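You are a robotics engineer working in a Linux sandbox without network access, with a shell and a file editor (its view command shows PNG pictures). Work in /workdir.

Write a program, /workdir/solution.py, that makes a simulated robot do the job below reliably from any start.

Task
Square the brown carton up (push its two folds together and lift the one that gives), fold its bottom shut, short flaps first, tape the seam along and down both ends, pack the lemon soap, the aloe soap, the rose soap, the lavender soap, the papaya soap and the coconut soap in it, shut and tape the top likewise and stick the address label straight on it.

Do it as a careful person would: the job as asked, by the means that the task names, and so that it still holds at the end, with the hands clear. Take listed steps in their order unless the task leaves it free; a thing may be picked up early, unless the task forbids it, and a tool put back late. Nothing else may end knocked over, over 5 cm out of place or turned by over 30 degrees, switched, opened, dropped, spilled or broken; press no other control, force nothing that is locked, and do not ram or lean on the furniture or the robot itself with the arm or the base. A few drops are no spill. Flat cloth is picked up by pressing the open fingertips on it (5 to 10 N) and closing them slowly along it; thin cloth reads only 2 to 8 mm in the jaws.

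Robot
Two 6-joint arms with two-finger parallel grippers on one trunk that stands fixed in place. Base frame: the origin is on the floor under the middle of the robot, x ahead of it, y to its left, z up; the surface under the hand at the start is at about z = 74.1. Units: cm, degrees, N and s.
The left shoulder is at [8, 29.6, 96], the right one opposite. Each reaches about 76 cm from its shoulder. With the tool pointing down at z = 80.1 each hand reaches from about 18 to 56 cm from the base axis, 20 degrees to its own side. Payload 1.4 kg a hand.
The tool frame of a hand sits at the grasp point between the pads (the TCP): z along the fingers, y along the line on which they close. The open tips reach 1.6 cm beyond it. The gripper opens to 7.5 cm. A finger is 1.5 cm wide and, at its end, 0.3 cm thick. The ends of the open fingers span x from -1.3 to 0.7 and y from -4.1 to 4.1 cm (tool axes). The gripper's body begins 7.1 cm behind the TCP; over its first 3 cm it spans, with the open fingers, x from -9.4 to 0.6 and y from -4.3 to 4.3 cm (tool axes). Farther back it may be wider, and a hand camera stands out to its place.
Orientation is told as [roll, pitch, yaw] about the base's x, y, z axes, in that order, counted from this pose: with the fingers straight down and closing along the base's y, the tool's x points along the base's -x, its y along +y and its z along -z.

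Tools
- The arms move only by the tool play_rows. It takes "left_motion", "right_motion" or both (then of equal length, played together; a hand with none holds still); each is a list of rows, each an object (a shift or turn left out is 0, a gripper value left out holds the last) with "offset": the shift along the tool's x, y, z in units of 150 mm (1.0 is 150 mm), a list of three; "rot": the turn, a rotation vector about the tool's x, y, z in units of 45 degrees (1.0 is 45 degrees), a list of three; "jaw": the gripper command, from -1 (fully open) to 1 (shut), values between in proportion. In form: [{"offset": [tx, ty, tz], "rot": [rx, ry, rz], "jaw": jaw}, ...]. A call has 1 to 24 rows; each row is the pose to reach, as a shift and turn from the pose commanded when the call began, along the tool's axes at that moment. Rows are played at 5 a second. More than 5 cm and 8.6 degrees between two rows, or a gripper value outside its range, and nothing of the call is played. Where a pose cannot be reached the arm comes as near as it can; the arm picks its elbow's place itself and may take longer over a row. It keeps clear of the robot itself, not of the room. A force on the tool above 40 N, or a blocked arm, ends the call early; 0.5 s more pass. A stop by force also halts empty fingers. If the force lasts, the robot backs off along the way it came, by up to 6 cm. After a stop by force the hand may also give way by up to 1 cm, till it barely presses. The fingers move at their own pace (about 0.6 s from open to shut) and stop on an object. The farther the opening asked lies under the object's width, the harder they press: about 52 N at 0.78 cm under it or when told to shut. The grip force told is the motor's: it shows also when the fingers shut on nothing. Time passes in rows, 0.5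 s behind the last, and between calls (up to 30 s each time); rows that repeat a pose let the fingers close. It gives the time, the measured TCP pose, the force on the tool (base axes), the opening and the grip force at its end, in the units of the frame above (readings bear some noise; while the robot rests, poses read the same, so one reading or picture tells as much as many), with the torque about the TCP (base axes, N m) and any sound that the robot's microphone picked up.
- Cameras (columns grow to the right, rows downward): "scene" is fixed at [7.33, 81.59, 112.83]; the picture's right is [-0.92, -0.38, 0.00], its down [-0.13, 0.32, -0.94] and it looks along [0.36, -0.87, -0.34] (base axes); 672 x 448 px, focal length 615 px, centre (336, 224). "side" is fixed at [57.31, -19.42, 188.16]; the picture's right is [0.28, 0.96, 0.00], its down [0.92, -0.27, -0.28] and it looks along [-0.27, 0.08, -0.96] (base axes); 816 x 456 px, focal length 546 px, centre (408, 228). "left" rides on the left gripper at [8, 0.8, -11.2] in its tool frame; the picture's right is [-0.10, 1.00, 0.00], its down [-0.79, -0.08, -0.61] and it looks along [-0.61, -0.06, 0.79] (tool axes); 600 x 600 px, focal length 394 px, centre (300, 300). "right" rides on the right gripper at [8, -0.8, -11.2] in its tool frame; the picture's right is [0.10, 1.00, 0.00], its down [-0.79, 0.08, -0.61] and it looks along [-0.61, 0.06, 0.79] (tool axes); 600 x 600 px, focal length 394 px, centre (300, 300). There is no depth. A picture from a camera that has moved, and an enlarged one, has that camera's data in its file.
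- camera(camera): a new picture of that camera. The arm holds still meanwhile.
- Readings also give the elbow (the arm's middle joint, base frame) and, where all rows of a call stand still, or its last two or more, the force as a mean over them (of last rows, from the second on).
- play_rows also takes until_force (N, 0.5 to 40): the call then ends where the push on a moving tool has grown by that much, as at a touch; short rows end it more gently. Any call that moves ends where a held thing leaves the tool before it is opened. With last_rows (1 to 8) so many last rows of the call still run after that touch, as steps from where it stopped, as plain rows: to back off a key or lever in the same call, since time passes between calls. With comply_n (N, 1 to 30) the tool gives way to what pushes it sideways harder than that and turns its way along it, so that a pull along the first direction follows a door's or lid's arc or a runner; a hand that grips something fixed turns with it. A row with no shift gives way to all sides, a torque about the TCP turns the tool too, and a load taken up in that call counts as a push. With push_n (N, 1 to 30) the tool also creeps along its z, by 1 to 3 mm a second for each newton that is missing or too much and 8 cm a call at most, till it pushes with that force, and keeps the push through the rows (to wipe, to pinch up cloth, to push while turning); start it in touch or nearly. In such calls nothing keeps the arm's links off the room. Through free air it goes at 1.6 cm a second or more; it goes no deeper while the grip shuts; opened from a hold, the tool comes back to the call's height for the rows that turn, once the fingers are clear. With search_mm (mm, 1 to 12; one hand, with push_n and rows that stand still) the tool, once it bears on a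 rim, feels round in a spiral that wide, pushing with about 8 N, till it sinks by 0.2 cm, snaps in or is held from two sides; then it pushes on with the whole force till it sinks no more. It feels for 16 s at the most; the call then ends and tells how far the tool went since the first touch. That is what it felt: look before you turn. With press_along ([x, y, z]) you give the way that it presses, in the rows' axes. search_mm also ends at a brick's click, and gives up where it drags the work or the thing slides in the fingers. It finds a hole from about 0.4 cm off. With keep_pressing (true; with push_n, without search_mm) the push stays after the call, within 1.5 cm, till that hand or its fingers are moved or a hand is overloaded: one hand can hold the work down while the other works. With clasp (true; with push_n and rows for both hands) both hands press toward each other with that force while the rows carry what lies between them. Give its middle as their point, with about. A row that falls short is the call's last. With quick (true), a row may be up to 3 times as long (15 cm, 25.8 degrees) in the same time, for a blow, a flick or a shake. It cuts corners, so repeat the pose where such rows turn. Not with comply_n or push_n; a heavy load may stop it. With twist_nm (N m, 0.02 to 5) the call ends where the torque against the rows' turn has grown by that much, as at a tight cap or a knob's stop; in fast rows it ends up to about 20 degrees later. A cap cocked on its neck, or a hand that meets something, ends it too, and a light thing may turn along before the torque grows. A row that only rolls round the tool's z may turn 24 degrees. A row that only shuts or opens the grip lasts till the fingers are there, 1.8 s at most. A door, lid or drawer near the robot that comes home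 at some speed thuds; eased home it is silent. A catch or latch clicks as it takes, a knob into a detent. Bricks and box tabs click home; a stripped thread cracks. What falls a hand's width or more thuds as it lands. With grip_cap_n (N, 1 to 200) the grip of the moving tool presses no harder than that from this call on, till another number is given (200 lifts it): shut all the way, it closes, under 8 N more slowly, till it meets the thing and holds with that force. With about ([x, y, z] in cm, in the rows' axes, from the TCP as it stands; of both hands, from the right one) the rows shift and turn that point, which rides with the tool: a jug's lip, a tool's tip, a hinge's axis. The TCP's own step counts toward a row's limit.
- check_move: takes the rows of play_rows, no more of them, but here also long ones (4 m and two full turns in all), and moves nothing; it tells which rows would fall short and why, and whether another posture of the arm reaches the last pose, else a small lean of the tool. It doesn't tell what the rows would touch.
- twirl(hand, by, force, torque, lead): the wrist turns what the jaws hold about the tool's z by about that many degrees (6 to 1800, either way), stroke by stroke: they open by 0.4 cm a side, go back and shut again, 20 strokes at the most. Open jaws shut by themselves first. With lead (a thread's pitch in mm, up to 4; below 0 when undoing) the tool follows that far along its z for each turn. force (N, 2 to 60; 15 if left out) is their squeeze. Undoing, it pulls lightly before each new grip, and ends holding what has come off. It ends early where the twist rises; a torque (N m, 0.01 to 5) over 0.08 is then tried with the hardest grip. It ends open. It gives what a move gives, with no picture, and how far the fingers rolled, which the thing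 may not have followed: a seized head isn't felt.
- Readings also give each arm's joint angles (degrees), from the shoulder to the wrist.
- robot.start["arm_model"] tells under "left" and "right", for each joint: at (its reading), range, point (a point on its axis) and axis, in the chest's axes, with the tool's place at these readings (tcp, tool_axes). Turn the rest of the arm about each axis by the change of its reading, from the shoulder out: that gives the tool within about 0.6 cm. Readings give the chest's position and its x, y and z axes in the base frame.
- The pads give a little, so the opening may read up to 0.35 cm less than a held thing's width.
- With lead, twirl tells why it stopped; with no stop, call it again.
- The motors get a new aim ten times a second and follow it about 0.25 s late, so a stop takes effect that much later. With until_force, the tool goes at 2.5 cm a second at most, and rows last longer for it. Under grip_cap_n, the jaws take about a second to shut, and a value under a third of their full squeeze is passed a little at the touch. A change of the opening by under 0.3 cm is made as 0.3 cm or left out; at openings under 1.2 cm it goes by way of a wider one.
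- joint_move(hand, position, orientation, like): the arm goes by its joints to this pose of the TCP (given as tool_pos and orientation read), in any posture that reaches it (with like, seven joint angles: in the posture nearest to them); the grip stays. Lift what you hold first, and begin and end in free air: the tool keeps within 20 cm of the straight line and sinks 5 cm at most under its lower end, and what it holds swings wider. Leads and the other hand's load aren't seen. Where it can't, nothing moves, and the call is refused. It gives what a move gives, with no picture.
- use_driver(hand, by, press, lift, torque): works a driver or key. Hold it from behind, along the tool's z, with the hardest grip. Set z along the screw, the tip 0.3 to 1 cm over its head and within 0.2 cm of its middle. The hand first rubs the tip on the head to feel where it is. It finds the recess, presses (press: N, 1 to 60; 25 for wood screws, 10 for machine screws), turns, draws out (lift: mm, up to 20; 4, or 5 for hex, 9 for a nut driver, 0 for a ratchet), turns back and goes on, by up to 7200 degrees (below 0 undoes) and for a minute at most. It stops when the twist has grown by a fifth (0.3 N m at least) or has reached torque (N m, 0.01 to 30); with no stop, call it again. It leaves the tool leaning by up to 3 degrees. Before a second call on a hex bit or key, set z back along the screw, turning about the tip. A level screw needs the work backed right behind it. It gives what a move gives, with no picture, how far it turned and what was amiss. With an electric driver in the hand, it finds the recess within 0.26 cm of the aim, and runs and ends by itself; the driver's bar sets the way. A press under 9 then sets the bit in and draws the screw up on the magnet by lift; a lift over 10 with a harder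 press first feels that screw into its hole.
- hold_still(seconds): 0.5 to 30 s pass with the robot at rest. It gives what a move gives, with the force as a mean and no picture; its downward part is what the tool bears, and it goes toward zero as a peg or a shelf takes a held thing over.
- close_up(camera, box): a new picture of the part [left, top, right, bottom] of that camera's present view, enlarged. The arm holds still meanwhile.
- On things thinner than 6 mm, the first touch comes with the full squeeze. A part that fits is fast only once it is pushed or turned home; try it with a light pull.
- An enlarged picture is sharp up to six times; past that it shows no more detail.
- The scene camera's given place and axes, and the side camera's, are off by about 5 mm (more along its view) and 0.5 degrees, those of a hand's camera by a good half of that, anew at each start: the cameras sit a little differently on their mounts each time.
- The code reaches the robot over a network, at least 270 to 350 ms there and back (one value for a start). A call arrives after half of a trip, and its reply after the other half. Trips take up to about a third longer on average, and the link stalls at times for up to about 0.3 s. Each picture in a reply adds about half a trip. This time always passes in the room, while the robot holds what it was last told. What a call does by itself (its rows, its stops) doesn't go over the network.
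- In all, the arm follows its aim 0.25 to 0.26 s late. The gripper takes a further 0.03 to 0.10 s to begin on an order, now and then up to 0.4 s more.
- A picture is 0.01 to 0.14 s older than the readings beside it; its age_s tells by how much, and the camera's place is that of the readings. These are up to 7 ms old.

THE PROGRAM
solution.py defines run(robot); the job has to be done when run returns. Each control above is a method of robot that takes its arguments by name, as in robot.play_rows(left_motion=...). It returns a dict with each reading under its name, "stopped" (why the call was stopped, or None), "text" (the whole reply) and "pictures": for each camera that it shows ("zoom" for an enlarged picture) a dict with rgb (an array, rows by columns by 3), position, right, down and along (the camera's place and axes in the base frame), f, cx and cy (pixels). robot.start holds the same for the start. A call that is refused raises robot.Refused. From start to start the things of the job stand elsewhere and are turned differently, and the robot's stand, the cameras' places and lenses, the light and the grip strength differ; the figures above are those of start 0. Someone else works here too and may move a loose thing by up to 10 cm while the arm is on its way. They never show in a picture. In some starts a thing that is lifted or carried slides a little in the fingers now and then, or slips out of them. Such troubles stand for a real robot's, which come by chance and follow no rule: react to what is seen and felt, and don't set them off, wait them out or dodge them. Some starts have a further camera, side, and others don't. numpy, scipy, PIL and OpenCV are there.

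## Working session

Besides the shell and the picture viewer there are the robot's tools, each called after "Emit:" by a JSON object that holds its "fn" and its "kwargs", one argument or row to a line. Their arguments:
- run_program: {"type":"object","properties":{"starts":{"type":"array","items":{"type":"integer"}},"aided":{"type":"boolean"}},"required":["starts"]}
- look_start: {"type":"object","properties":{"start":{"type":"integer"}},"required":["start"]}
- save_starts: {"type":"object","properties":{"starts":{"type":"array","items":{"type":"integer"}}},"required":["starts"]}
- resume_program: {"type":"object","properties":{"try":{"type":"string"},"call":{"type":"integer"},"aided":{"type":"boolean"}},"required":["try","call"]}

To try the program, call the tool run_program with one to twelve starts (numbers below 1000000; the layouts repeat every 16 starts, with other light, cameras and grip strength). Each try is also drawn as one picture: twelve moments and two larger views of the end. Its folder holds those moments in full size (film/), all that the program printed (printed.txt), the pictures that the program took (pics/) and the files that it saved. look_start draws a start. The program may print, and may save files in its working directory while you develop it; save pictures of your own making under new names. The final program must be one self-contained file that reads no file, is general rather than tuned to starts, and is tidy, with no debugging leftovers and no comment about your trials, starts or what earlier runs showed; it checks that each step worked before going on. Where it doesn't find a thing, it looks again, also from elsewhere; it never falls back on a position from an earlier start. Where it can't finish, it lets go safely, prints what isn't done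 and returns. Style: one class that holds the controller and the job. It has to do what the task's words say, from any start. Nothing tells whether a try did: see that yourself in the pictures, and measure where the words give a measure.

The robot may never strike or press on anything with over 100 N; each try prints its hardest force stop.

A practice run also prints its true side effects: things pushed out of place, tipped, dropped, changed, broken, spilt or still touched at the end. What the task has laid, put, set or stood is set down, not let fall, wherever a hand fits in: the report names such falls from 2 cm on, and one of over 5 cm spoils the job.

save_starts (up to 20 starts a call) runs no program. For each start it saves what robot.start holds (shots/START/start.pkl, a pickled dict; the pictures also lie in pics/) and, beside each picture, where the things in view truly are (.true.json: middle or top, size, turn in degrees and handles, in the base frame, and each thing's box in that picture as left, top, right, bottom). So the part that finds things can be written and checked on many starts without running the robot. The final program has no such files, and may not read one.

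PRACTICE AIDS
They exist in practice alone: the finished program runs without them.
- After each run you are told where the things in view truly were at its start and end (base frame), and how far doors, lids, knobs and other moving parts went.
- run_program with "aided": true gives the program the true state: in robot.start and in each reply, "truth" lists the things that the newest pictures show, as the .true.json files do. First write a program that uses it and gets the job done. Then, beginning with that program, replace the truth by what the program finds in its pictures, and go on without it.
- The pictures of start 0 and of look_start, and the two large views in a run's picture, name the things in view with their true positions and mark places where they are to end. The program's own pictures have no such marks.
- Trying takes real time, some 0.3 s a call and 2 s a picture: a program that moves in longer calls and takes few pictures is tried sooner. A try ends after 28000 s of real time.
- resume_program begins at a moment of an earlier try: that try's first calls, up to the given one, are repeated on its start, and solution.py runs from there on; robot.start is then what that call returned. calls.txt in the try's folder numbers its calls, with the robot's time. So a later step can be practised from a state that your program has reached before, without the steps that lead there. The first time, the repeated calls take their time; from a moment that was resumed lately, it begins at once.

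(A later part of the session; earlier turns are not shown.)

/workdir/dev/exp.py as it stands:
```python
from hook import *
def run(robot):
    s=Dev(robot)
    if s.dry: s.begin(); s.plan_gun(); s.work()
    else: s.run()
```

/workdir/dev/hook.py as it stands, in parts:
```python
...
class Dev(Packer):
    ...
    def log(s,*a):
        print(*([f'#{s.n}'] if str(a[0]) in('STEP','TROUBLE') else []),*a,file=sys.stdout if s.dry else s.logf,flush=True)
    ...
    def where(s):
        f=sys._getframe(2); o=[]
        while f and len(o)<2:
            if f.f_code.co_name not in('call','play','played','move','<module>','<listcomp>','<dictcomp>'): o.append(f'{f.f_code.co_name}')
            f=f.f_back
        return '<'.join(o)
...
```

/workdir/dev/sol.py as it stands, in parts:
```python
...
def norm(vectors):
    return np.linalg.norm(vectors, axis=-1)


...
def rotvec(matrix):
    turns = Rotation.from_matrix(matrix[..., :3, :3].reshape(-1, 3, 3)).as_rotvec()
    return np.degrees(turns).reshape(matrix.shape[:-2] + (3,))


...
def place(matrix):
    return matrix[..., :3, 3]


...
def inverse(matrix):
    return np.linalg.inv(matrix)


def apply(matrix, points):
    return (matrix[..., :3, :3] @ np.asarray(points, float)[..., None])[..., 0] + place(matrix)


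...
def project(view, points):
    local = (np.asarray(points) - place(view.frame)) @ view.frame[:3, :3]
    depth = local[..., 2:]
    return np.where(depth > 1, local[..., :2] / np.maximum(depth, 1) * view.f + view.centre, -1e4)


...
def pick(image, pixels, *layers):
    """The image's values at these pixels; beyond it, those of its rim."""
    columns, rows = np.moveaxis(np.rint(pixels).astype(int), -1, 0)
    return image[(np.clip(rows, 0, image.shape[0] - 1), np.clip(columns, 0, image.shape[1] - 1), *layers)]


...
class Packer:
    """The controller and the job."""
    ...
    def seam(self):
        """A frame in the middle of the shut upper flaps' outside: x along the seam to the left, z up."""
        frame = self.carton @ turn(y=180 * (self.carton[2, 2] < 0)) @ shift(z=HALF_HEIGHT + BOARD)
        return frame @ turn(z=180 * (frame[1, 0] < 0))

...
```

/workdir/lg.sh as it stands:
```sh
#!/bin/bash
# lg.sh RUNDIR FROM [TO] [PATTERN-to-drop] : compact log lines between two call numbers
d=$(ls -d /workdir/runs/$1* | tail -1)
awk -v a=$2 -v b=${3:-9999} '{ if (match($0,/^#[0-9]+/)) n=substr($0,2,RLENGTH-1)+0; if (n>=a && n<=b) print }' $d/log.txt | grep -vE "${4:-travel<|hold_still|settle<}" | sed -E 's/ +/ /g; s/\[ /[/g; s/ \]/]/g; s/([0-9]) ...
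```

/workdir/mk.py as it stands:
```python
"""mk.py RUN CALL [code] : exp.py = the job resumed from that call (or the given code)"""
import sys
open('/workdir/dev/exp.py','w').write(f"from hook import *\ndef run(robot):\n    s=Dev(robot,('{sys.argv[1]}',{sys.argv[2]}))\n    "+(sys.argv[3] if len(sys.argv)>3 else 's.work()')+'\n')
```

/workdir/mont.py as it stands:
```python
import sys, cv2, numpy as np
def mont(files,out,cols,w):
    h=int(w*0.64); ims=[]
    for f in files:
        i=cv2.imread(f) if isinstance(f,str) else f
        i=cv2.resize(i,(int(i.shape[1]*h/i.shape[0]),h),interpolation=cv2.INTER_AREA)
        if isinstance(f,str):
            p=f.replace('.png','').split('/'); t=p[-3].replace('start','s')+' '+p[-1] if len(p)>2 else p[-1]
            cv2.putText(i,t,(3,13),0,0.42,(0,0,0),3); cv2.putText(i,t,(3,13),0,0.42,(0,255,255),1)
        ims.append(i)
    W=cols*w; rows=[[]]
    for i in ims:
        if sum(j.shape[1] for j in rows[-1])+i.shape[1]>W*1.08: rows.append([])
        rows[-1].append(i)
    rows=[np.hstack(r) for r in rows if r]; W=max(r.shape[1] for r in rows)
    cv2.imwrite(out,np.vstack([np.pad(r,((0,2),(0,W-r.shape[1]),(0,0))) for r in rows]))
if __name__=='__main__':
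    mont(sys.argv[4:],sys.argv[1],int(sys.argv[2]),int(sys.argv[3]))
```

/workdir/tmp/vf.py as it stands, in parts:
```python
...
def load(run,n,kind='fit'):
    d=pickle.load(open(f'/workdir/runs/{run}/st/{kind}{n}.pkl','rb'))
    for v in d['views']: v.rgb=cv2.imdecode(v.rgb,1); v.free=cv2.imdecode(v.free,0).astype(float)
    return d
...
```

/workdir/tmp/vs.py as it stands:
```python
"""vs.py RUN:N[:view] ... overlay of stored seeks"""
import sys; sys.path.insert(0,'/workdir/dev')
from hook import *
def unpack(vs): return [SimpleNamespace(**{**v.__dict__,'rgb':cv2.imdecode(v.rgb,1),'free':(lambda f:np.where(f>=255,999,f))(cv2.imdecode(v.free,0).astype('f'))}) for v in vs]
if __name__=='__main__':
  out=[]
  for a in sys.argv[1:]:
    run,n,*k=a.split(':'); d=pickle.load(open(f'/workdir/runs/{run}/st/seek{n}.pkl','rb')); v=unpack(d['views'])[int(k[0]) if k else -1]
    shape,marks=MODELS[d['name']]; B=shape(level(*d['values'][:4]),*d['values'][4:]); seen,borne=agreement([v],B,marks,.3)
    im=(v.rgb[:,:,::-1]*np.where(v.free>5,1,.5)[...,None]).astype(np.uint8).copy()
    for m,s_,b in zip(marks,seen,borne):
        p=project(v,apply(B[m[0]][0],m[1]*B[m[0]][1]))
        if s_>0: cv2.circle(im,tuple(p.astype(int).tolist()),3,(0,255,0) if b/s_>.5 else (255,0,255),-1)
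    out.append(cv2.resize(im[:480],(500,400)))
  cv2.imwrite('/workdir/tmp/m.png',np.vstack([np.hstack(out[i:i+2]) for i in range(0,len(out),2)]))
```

```bash
cd /workdir && cat > tmp/gy.py <<'E'
"""gy.py RUNPREFIX.. : true lateral offset of the roller at each logged point"""
import sys,glob,re
for p in sys.argv[1:]:
  for f in sorted(glob.glob(f'/workdir/runs/{p}*/log.txt')):
    rows=[]
    for l in open(f):
        if 'STEP tape' in l: rows.append([])
        if ' GUN ' in l:
            v=[[float(x) for x in g.split()] for g in re.findall(r'\[([^]]*)\]',l)]
            if not rows: rows.append([])
            rows[-1].append(v)
    for r in rows:
        d={tuple(v[0]):v for v in r}; r=[d[k] for k in d]
        r=[v for i,v in enumerate(r) if i in(0,1,4,5,6,9)]
        print(f.split('/')[-2][9:],'y',*[f'{v[1][1]:.1f}' for v in r],'| b',*[f'{v[2][1]:.1f}' for v in r],'| ax',*[f'{v[3][1]:.0f}' for v in r[:2]],'dx,dz',*[f'{r[0][1][k]-r[0][2][k]:.1f}' for k in(0,2) if r])
E
python3 tmp/gy.py 087 084_start52 083_start62
```

```text
82 y 0.0 0.6 0.0 0.4 -0.2 0.7 | b -0.0 0.5 -0.3 0.5 0.1 1.0 | ax 0 1 dx,dz 0.1 0.3
83 y 0.2 0.7 -0.0 0.3 -0.2 0.5 | b 0.0 0.8 0.1 0.5 0.3 1.0 | ax -1 0 dx,dz -0.1 0.1
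83 y -1.5 -1.1 -2.2 -2.3 | b 0.0 0.6 -0.6 -0.3 | ax -5 -4 dx,dz 0.4 -0.2
83 y 0.1 0.4 -0.2 -0.1 -0.1 0.6 | b 0.2 0.6 -0.1 -0.0 0.2 1.0 | ax -1 0 dx,dz 0.5 0.3
84 y 0.1 0.5 -0.3 0.5 -0.2 0.7 | b -0.0 0.6 -0.3 0.5 -0.1 1.0 | ax -1 0 dx,dz 0.2 0.2
84 y -0.6 -0.2 -1.0 0.2 -0.7 0.1 | b -0.1 0.4 -0.5 0.5 -0.3 0.6 | ax -3 -2 dx,dz 0.1 0.6
88 y 0.2 0.6 0.0 0.4 -0.0 0.7 | b 0.0 0.7 -0.1 0.4 -0.0 0.7 | ax -0 1 dx,dz -0.2 0.0
88 y 0.2 0.6 0.1 0.6 0.3 0.7 | b 0.0 0.6 0.1 0.5 0.3 0.8 | ax -1 0 dx,dz 0.2 0.2
90 y 0.2 0.8 -0.2 0.7 0.2 0.9 | b -0.0 0.8 -0.3 0.6 -0.0 1.1 | ax -1 -0 dx,dz -0.1 0.1
90 y 0.0 0.5 0.1 0.8 0.3 1.0 | b -0.2 0.5 -0.2 0.4 0.2 1.3 | ax -2 -1 dx,dz 0.6 0.2
92 y -0.2 0.5 -0.4 0.2 -0.3 0.6 | b -0.1 0.7 -0.4 0.4 -0.1 1.5 | ax -0 1 dx,dz 0.2 0.1
92 y -0.1 0.2 0.1 0.3 -0.4 0.6 | b -0.1 0.4 0.1 0.6 -0.1 1.3 | ax -1 -0 dx,dz 0.7 0.6
94 y -0.1 0.4 -0.4 -0.0 -0.3 0.4 | b -0.0 0.6 -0.2 0.3 0.0 0.9 | ax -1 0 dx,dz 0.3 0.0
94 y 0.1 0.7 -0.2 0.6 0.4 0.9 | b 0.1 0.6 -0.4 0.5 0.3 1.1 | ax -0 -0 dx,dz 0.3 0.3
95 y 0.0 0.4 -0.5 0.2 -0.1 0.8 | b 0.1 0.6 -0.3 0.4 -0.0 1.1 | ax -1 0 dx,dz 0.1 0.2
95 y -1.9 -1.2 -2.0 -1.8 | b 0.0 0.6 -0.2 0.2 | ax -5 -4 dx,dz 0.3 0.1
95 y 0.1 0.6 -0.4 0.2 -0.0 0.6 | b 0.1 0.6 -0.2 0.3 0.1 1.1 | ax -1 -0 dx,dz 0.0 0.2
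52 y -1.7 -1.0 -1.9 -1.4 -1.6 -1.0 | b 0.0 0.6 -0.3 0.4 -0.0 0.8 | ax -4 -3 dx,dz -0.2 -0.3
52 y -0.1 0.7 -0.6 0.5 -0.5 0.2 | b -0.2 0.6 -0.5 0.6 -0.1 0.8 | ax -1 -1 dx,dz 0.0 0.1
62 y -0.2 0.5 -0.7 0.4 0.1 0.6 | b -0.0 0.7 -0.3 0.5 0.2 0.9 | ax -0 1 dx,dz 0.1 0.3
```

```bash
cd /workdir; CUT=110 ./lg.sh 087_start95 795 819 "settle|steer"; ls runs/087_start95/im | grep -E "^8[12].*png" | head -3; ls runs/087_start95/pics | grep png | sort -n | awk -F_ '$1>860&&$1<885' | tr '\n' ' '
```

```text
#795 t1841 travel<pick_up |R [37.4 -44.2 85.7] e[-0.5 0.7 -0.3] F[-1 0 -1] w5.5 
#796 SEEK gun [36.1 -46.4 78.8 38.4] q1.00 err[0.1 -0.4 -0.2] 0.4
#799 t1847 pick_up<take_gun |R [37.7 -45 78.5] e[-0.1 0.1 0.1] F[0 1 0] w5.5 
#800 t1849 grip<pick_up |R [37.7 -45.1 78.4] e[-0.1 0 0] F[0 0 1] w2.2 
#801 t1851 pick_up<take_gun |R [37.3 -44.5 80.1] e[-0.5 0.6 -0.9] F[-1 1 -4] w2.2 
#802 t1854 tape<attempt |R [37.6 -44.7 92] e[-0.3 0.3 -1] F[1 0 -4] w2.2 
#803 t1860 travel<tape |L [36.7 -3.3 95.3] e[-0.3 0.4 -0.1] F[-1 2 0] w7.5 
#806 FIT q0.83 C[40.4 -7.5 80.5] u135 sh88 bot[90 90 90 90] top[45 91 48 87] err[-0.2 -0.1 0.3] 0.5 sh-2
#808 t1870 tape<attempt |L [35.7 -2.7 86.7] e[4.8 -5.5 6.9] F[-1 4 18] w7.4 
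#811 FIT q0.84 C[40.5 -7.3 80.5] u134 sh88 bot[90 90 90 90] top[90 90 90 90] err[0 0.1 0.3] 0.5 sh-2
#813 t1881 travel<tape |R [57.8 -25.3 109.1] e[-0.3 -0.4 -0.6] F[-2 1 -4] w2.2 
#814 t1884 tape<attempt |R [57.9 -25.2 99.9] e[-0.2 -0.2 0.3] F[-1 0 -4] w2.2 
#818 GUN [-14.6 -5 110 0 0] roller [-14.2 -1.9 -5.1] believed [-14.5 0 -5.2] slope 110 axis [3.6 -5] carton mo
#819 t1893 roll<tape |R [56.5 -23.7 100.6] e[3.7 -3.8 0.4] F[5 -4 -4] w2.2 |L [36 -2.7 86.8] e[2.4 -2.9 5.1] F
818_scene_tape.png
820_scene_tape.png
822_scene_tape.png
868_left.png 869_zoom.png 870_zoom.png 873_left.png 874_zoom.png 875_zoom.png 883_zoom.png 
```

```bash
cd /workdir/runs/087_start95 && python3 ../../mont.py ../../tmp/m.png 3 420 pics/868_left.png pics/873_left.png im/818_scene_tape.png
```

```text
(no output)
```

View /workdir/tmp/m.png

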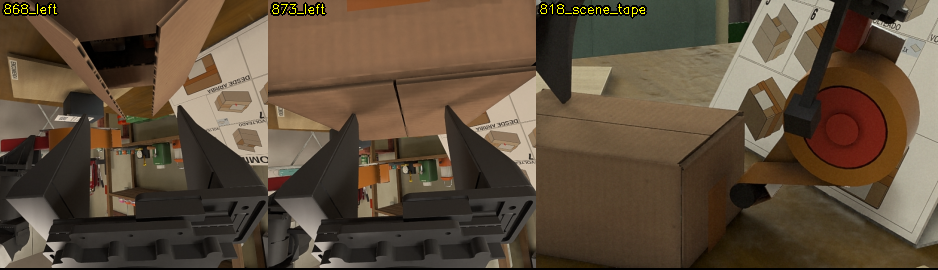

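```bash
cd /workdir && grep -m3 "travel<tape |R\|GUN" runs/084_start52/log.txt | cut -c1-100; N=$(grep -m1 "travel<tape |R" runs/084_start52/log.txt | grep -o "^#[0-9]*" | tr -d '#'); python3 mk.py 084_start52 $N "start=s.rolling(ONSET)[0]
    for z in (10,7,0):
        s.move({'right':shift(z=z)@start}); s.settle({'right':shift(z=z)@start}); V=[s.see(c,place(start)-15*Z,18) for c in ('left','right',*s.fixed)]
        pickle.dump(dict(views=s.pack_views(V,''),at=dict(s.at),grasp=s.load['right'].grasp,true=pose(s.gauge)@s.true_gun()@shift(.45,.15)),open(f'st/held{z}.pkl','wb'))"; echo $N
```

```text
#409 t940 travel<tape |R [54.1 -28.2 117.1] e[-0.3 -0.2 -0.1] F[-2 1 -6] w2.2  
#412 GUN [-14.6  -5.  110.    0.    0. ] roller [-14.8  -1.7  -5.4] believed [-14.6   0.   -5.1] slo
#414 GUN [-12.6  -2.5 110.    7.    1. ] roller [-12.5  -1.   -4.1] believed [-11.5   0.6  -3.2] slo
409
```

Emit:
{"fn": "resume_program", "kwargs": {
  "try": "084_start52",
  "call": 409,
  "aided": true
}}

```text
start 52: the program ran to its end; ended at 953 s after 17 calls; force stops 3, the hardest at 46 N; side effects: pc gun is still touched; soap carton back bottom is still touched; soap carton front bottom is still touched; picture: runs/088_start52/film.png
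truly, at the start (base frame, cm): brown carton middle [26.9, 0.6, 75.4], turned -80.0 degrees; lemon soap middle [45.7, 28.5, 77.9], turned 75.0 degrees; brown carton inside top [22.5, -0.2, 83.6], turned -80.0 degrees; aloe soap middle [48.0, 37.5, 77.9], turned 75.0 degrees; rose soap middle [35.2, 31.2, 77.9], turned 75.0 degrees; lavender soap middle [37.6, 40.3, 77.9], turned 75.0 degrees; papaya soap middle [24.8, 34.0, 77.9], turned 75.0 degrees; coconut soap middle [27.2, 43.0, 77.9], turned 75.0 degrees; address label middle [41.1, -50.8, 83.8], turned -84.0 degrees; brown carton left wall middle [26.4, 3.5, 76.1], turned to 2.0 degrees (shut 90.0, open 0.0); brown carton left top flap middle [35.0, 5.0, 76.1], turned to 0.0 degrees (shut 90.0, open 0.0); brown carton left bottom flap middle [17.8, 2.1, 76.1], turned to 0.0 degrees (shut 90.0, open 0.0); brown carton front top flap middle [35.9, 2.1, 75.4], turned to 0.0 degrees (shut 90.0, open 0.0); brown carton front bottom flap middle [17.9, -1.0, 75.4], turned to 0.0 degrees (shut 90.0, open 0.0); brown carton back wall middle [29.6, -15.2, 76.3], turned to 178.0 degrees (shut 90.0, open 0.0); brown carton back top flap middle [38.6, -13.6, 76.3], turned to 0.0 degrees (shut 90.0, open 0.0)
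truly, at the end (base frame, cm): brown carton middle [31.3, -15.4, 88.4], turned -48.0 degrees; lemon soap middle [45.7, 28.5, 77.9], turned 75.0 degrees; brown carton inside top [37.4, -9.9, 92.8], turned -48.0 degrees; aloe soap middle [48.0, 37.5, 77.9], turned 75.0 degrees; rose soap middle [35.2, 31.2, 77.9], turned 75.0 degrees; lavender soap middle [37.6, 40.3, 77.9], turned 75.0 degrees; papaya soap middle [24.8, 34.0, 77.9], turned 75.0 degrees; coconut soap middle [27.2, 43.0, 77.9], turned 75.0 degrees; address label middle [41.1, -50.8, 83.8], turned -84.0 degrees; brown carton left bottom flap middle [32.6, -4.7, 92.7], turned to 94.7 degrees (shut 90.0, open 0.0); brown carton front bottom flap middle [34.3, -12.6, 93.4], turned to 90.5 degrees (shut 90.0, open 0.0); brown carton back bottom flap middle [40.6, -7.3, 93.4], turned to 90.4 degrees (shut 90.0, open 0.0); brown carton left wall middle [30.0, -1.7, 88.4], turned to 88.9 degrees (shut 90.0, open 0.0); red tape gun middle [53.9, -27.5, 100.1], turned 119.0 degrees; brown carton back wall middle [43.6, -4.6, 88.4], turned to 91.1 degrees (shut 90.0, open 0.0); brown carton right bottom flap middle [42.3, -15.2, 92.8], turned to 93.7 degrees (shut 90.0, open 0.0)
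truly, parts that move: brown carton left wall turns from 90 (shut) to 0 (open) degrees: 2 at the start, 2 to 135 on the way, 88.9 at the end; brown carton left top flap turns from 90 (shut) to 0 (open) degrees: 0 at the start, -1.1 to 0.4 on the way, -1.1 at the end; brown carton left bottom flap turns from 90 (shut) to 0 (open) degrees: 0 at the start, 0 to 155.4 on the way, 94.7 at the end; brown carton front top flap turns from 90 (shut) to 0 (open) degrees: 0 at the start, -0.6 to 1.3 on the way, -0 at the end; brown carton front bottom flap turns from 90 (shut) to 0 (open) degrees: 0 at the start, 0 to 90.5 on the way, 90.5 at the end; brown carton back wall turns from 90 (shut) to 0 (open) degrees: 178 at the start, 45 to 178 on the way, 91.1 at the end; brown carton back top flap turns from 90 (shut) to 0 (open) degrees: 0 at the start, 0 to 2.7 on the way, 1.5 at the end; brown carton back bottom flap turns from 90 (shut) to 0 (open) degrees: 0 at the start, -18.5 to 90.4 on the way, 90.4 at the end
```

```bash
cd /workdir; cat > tmp/hv.py <<'E'
import sys; sys.path.insert(0,'/workdir/tmp')
from vs import *
out=[]
for z,k in ((10,0),(7,0),(0,0),(7,1),(7,2),(7,-1)):
    d=pickle.load(open(f'/workdir/runs/088_start52/st/held{z}.pkl','rb')); v=unpack(d['views'])[k]
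    G=d['at']['right']@inverse(d['grasp']); e=inverse(G)@d['true']
    if k==0: print(z,place(e),rotvec(e))
    im=v.rgb[:,:,::-1].copy()
    for g,c in((G,(255,0,255)),(d['true'],(0,255,0))):
        for p in [ROLLER+(0,0,s*2.6) for s in(-1,1)]+[ROLL+(a,0,s*2.4) for s in(-1,1) for a in(-5.4,5.4)]+[vec(a,0,s*1.6) for s in(-1,1) for a in(-6,6.8)]:
            cv2.circle(im,tuple(project(v,apply(g,p)).astype(int).tolist()),2,c,-1)
    out.append(cv2.resize(im[250:500,175:425] if k==0 else im[:,(im.shape[1]-im.shape[0])//2:][:,:im.shape[0]],(400,400)))
cv2.imwrite('/workdir/tmp/m.png',np.vstack([np.hstack(out[:3]),np.hstack(out[3:])]))
E
python3 tmp/hv.py
```

```text
10 [0.6 0.3 0.5] [0.2 4.6 0. ]
7 [0.6 0.4 0.4] [ 0.3  4.8 -0.4]
0 [0.6 0.3 0.4] [ 1.2  4.7 -0.2]
```

View /workdir/tmp/m.png

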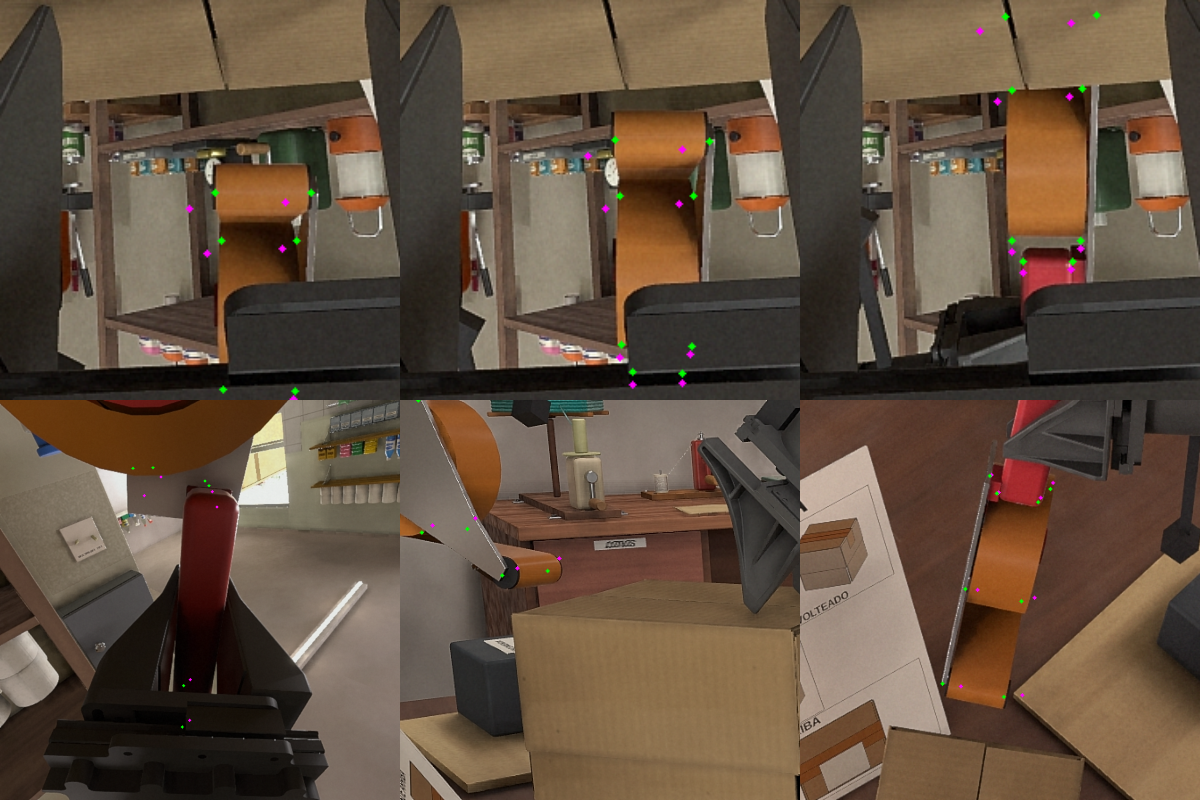

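```bash
cd /workdir && cat > tmp/tc.py <<'E'
import sys,glob; sys.path.insert(0,'/workdir/tmp')
from vs import *
def contrast(views,seam):
    pts=apply(seam,vec(np.linspace(-10,10,40).reshape(5,8),vec(1,6.3)[:,None,None,None]*vec(-1,1)[:,None,None],0))
    best=np.full((2,5),np.nan)
    for v in views:
        px=project(v,pts); S=pick(cv2.cvtColor(cv2.GaussianBlur(v.rgb,(0,0),1.5),cv2.COLOR_RGB2HSV),px,1)/2.55
        ok=(pick(v.free,px)>norm(pts-place(v.frame))).all((0,-1))
        S=np.median(S,-1); best=np.fmax(best,np.where(ok,S[0]-S[1],np.nan))
    return best
for f in sorted(glob.glob('/workdir/runs/08[347]*/log.txt')):
    want=False
    for l in open(f):
        if 'STEP tape' in l: want=1; tr=''
        if want and 'TROUBLE' in l: tr=l[13:35].strip()
        if want==1 and 'look_at_carton' in l: want=2
        if want==2 and ' FIT ' in l:
            want=0; n=l.split()[0][1:]; d=pickle.load(open(f[:-7]+f'st/fit{n}.pkl','rb'))
            c=contrast(unpack(d['views']),Packer.seam(SimpleNamespace(carton=d['after'][0])))
            m=np.nanmin(c); print(f.split('/')[-2][-2:],n,round(m),np.isnan(c).sum() or '',*([tr,str(c.round().astype(int).tolist())+'\n'] if m<14 else []),end='| ')
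E
python3 tmp/tc.py 2>&1 | cut -c1-420
```

```text
49 361 0  a pose is out of reach [[33, 23, 0, 0, 0], [33, 26, 0, 0, 1]]
| 49 420 0  a pose is out of reach [[33, 24, 0, 0, 0], [32, 26, 0, 0, 0]]
| 49 479 0  a pose is out of reach [[33, 25, 0, 0, 0], [32, 27, 0, 0, 0]]
| 49 538 -1  a pose is out of reach [[34, 24, 1, 0, 0], [32, 26, -1, 0, 0]]
| 49 597 0  a pose is out of reach [[33, 26, 1, 0, 0], [33, 27, 0, 0, 0]]
| 49 656 0  a pose is out of reach [[32, 24, 0, 1, 0], [31, 25, 0, 0, 0]]
| 49 714 0  a pose is out of reach [[33, 23, 1, 0, 0], [31, 23, 0, 0, 1]]
| 49 772 0  a pose is out of reach [[33, 24, 0, 0, 0], [33, 27, 1, 0, 0]]
| 50 340 -1  a pose is out of reach [[30, 23, 1, 1, -1], [28, 27, 0, 1, 2]]
| 50 396 0  a pose is out of reach [[30, 22, 1, 1, 0], [28, 26, 0, 0, 1]]
| 50 451 -1  a pose is out of reach [[30, 24, 1, 1, 0], [28, 26, -1, 1, 2]]
| 50 504 0  a pose is out of reach [[30, 24, 1, 1, 0], [29, 26, 1, 1, 1]]
| 50 558 -1  a pose is out of reach [[30, 22, 1, 0, -1], [28, 27, 0, 1, 2]]
| 50 615 -1  a pose is out of reach [[30, 22, 1, 0, -1], [29, 26, 0, 1, 2]]
| 50 670 0  a pose is out of reach [[30, 22, 1, 1, 0], [28, 26, 0, 1, 2]]
| 50 724 0  a pose is out of reach [[30, 22, 1, 1, 0], [29, 25, 0, 1, 2]]
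| 51 376 27 | 51 867 27 | 60 330 3  a pose is out of reach [[8, 15, 21, 8, 6], [14, 20, 24, 3, 4]]
| 60 415 -1  the tape isn't cut [[1, 18, 0, 1, -1], [-1, 2, 29, 18, 1]]
| 61 392 19 | 61 904 22 | 62 373 26 | 52 464 26 | 52 1036 27 | 53 380 34 | 53 887 33 | 53 971 33 | 55 378 27 | 55 461 28 | 55 545 27 | 55 628 27 | 55 1108 28 | 65 376 29 | 65 893 29 | 65 978 29 | 65 1062 29 | 66 383 31 | 66 855 31 | 76 466 -9   [[34, 33, 32, 31, 29], [-9, -4, 31, 30, 23]]
| 76 553 -8   [[34, 34, 32, 31, 30], [-8, -4, 8, 29, 23]]
| 76 639 -9   [[33, 31, 31, 29, 29], [-9, -4, 30, 29, 20]]
| 76 725 -10   [[33, 32, 30, 30, 28], [-10, -4, 31, 28, 22]]
| 76 810 -8   [[33, 32, 31, 30, 29], [-8, -4, 30, 28, 21]]
| 78 375 29 | 78 412 28 | 78 441 28 | 78 518 26 | 78 556 29 | 78 632 29 | 78 669 28 | 78 698 28 | 82 387 21 | 83 379 29 | 83 864 -1  the tape has torn off [[15, 23, 5, 15, 5], [20, 27, -1, 11, 5]]
| 83 940 30 | 84 386 30 | 84 918 30 | 88 376 15 | 88 956 23 | 90 382 26 | 90 864 27 | 92 383 26 | 92 880 26 | 94 376 24 | 94 862 26 | 95 371 23 | 95 848 4  the tape has torn off [[11, 11, 24, 8, 4], [14, 20, 13, 12, 6]]
| 95 921 24 | 
```

```bash
cd /workdir && ls src && wc -l src/*
```

```text
a_geometry.py
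b_arm.py
c_things.py
d_sight.py
e_control.py
f_look.py
g_square.py
h_flaps.py
i_tape.py
j_turn.py
k_soaps.py
l_label.py
m_job.py
   146 src/a_geometry.py
   128 src/b_arm.py
   122 src/c_things.py
   296 src/d_sight.py
   269 src/e_control.py
   191 src/f_look.py
   196 src/g_square.py
   152 src/h_flaps.py
   113 src/i_tape.py
    53 src/j_turn.py
    88 src/k_soaps.py
    71 src/l_label.py
   117 src/m_job.py
  1942 total
```

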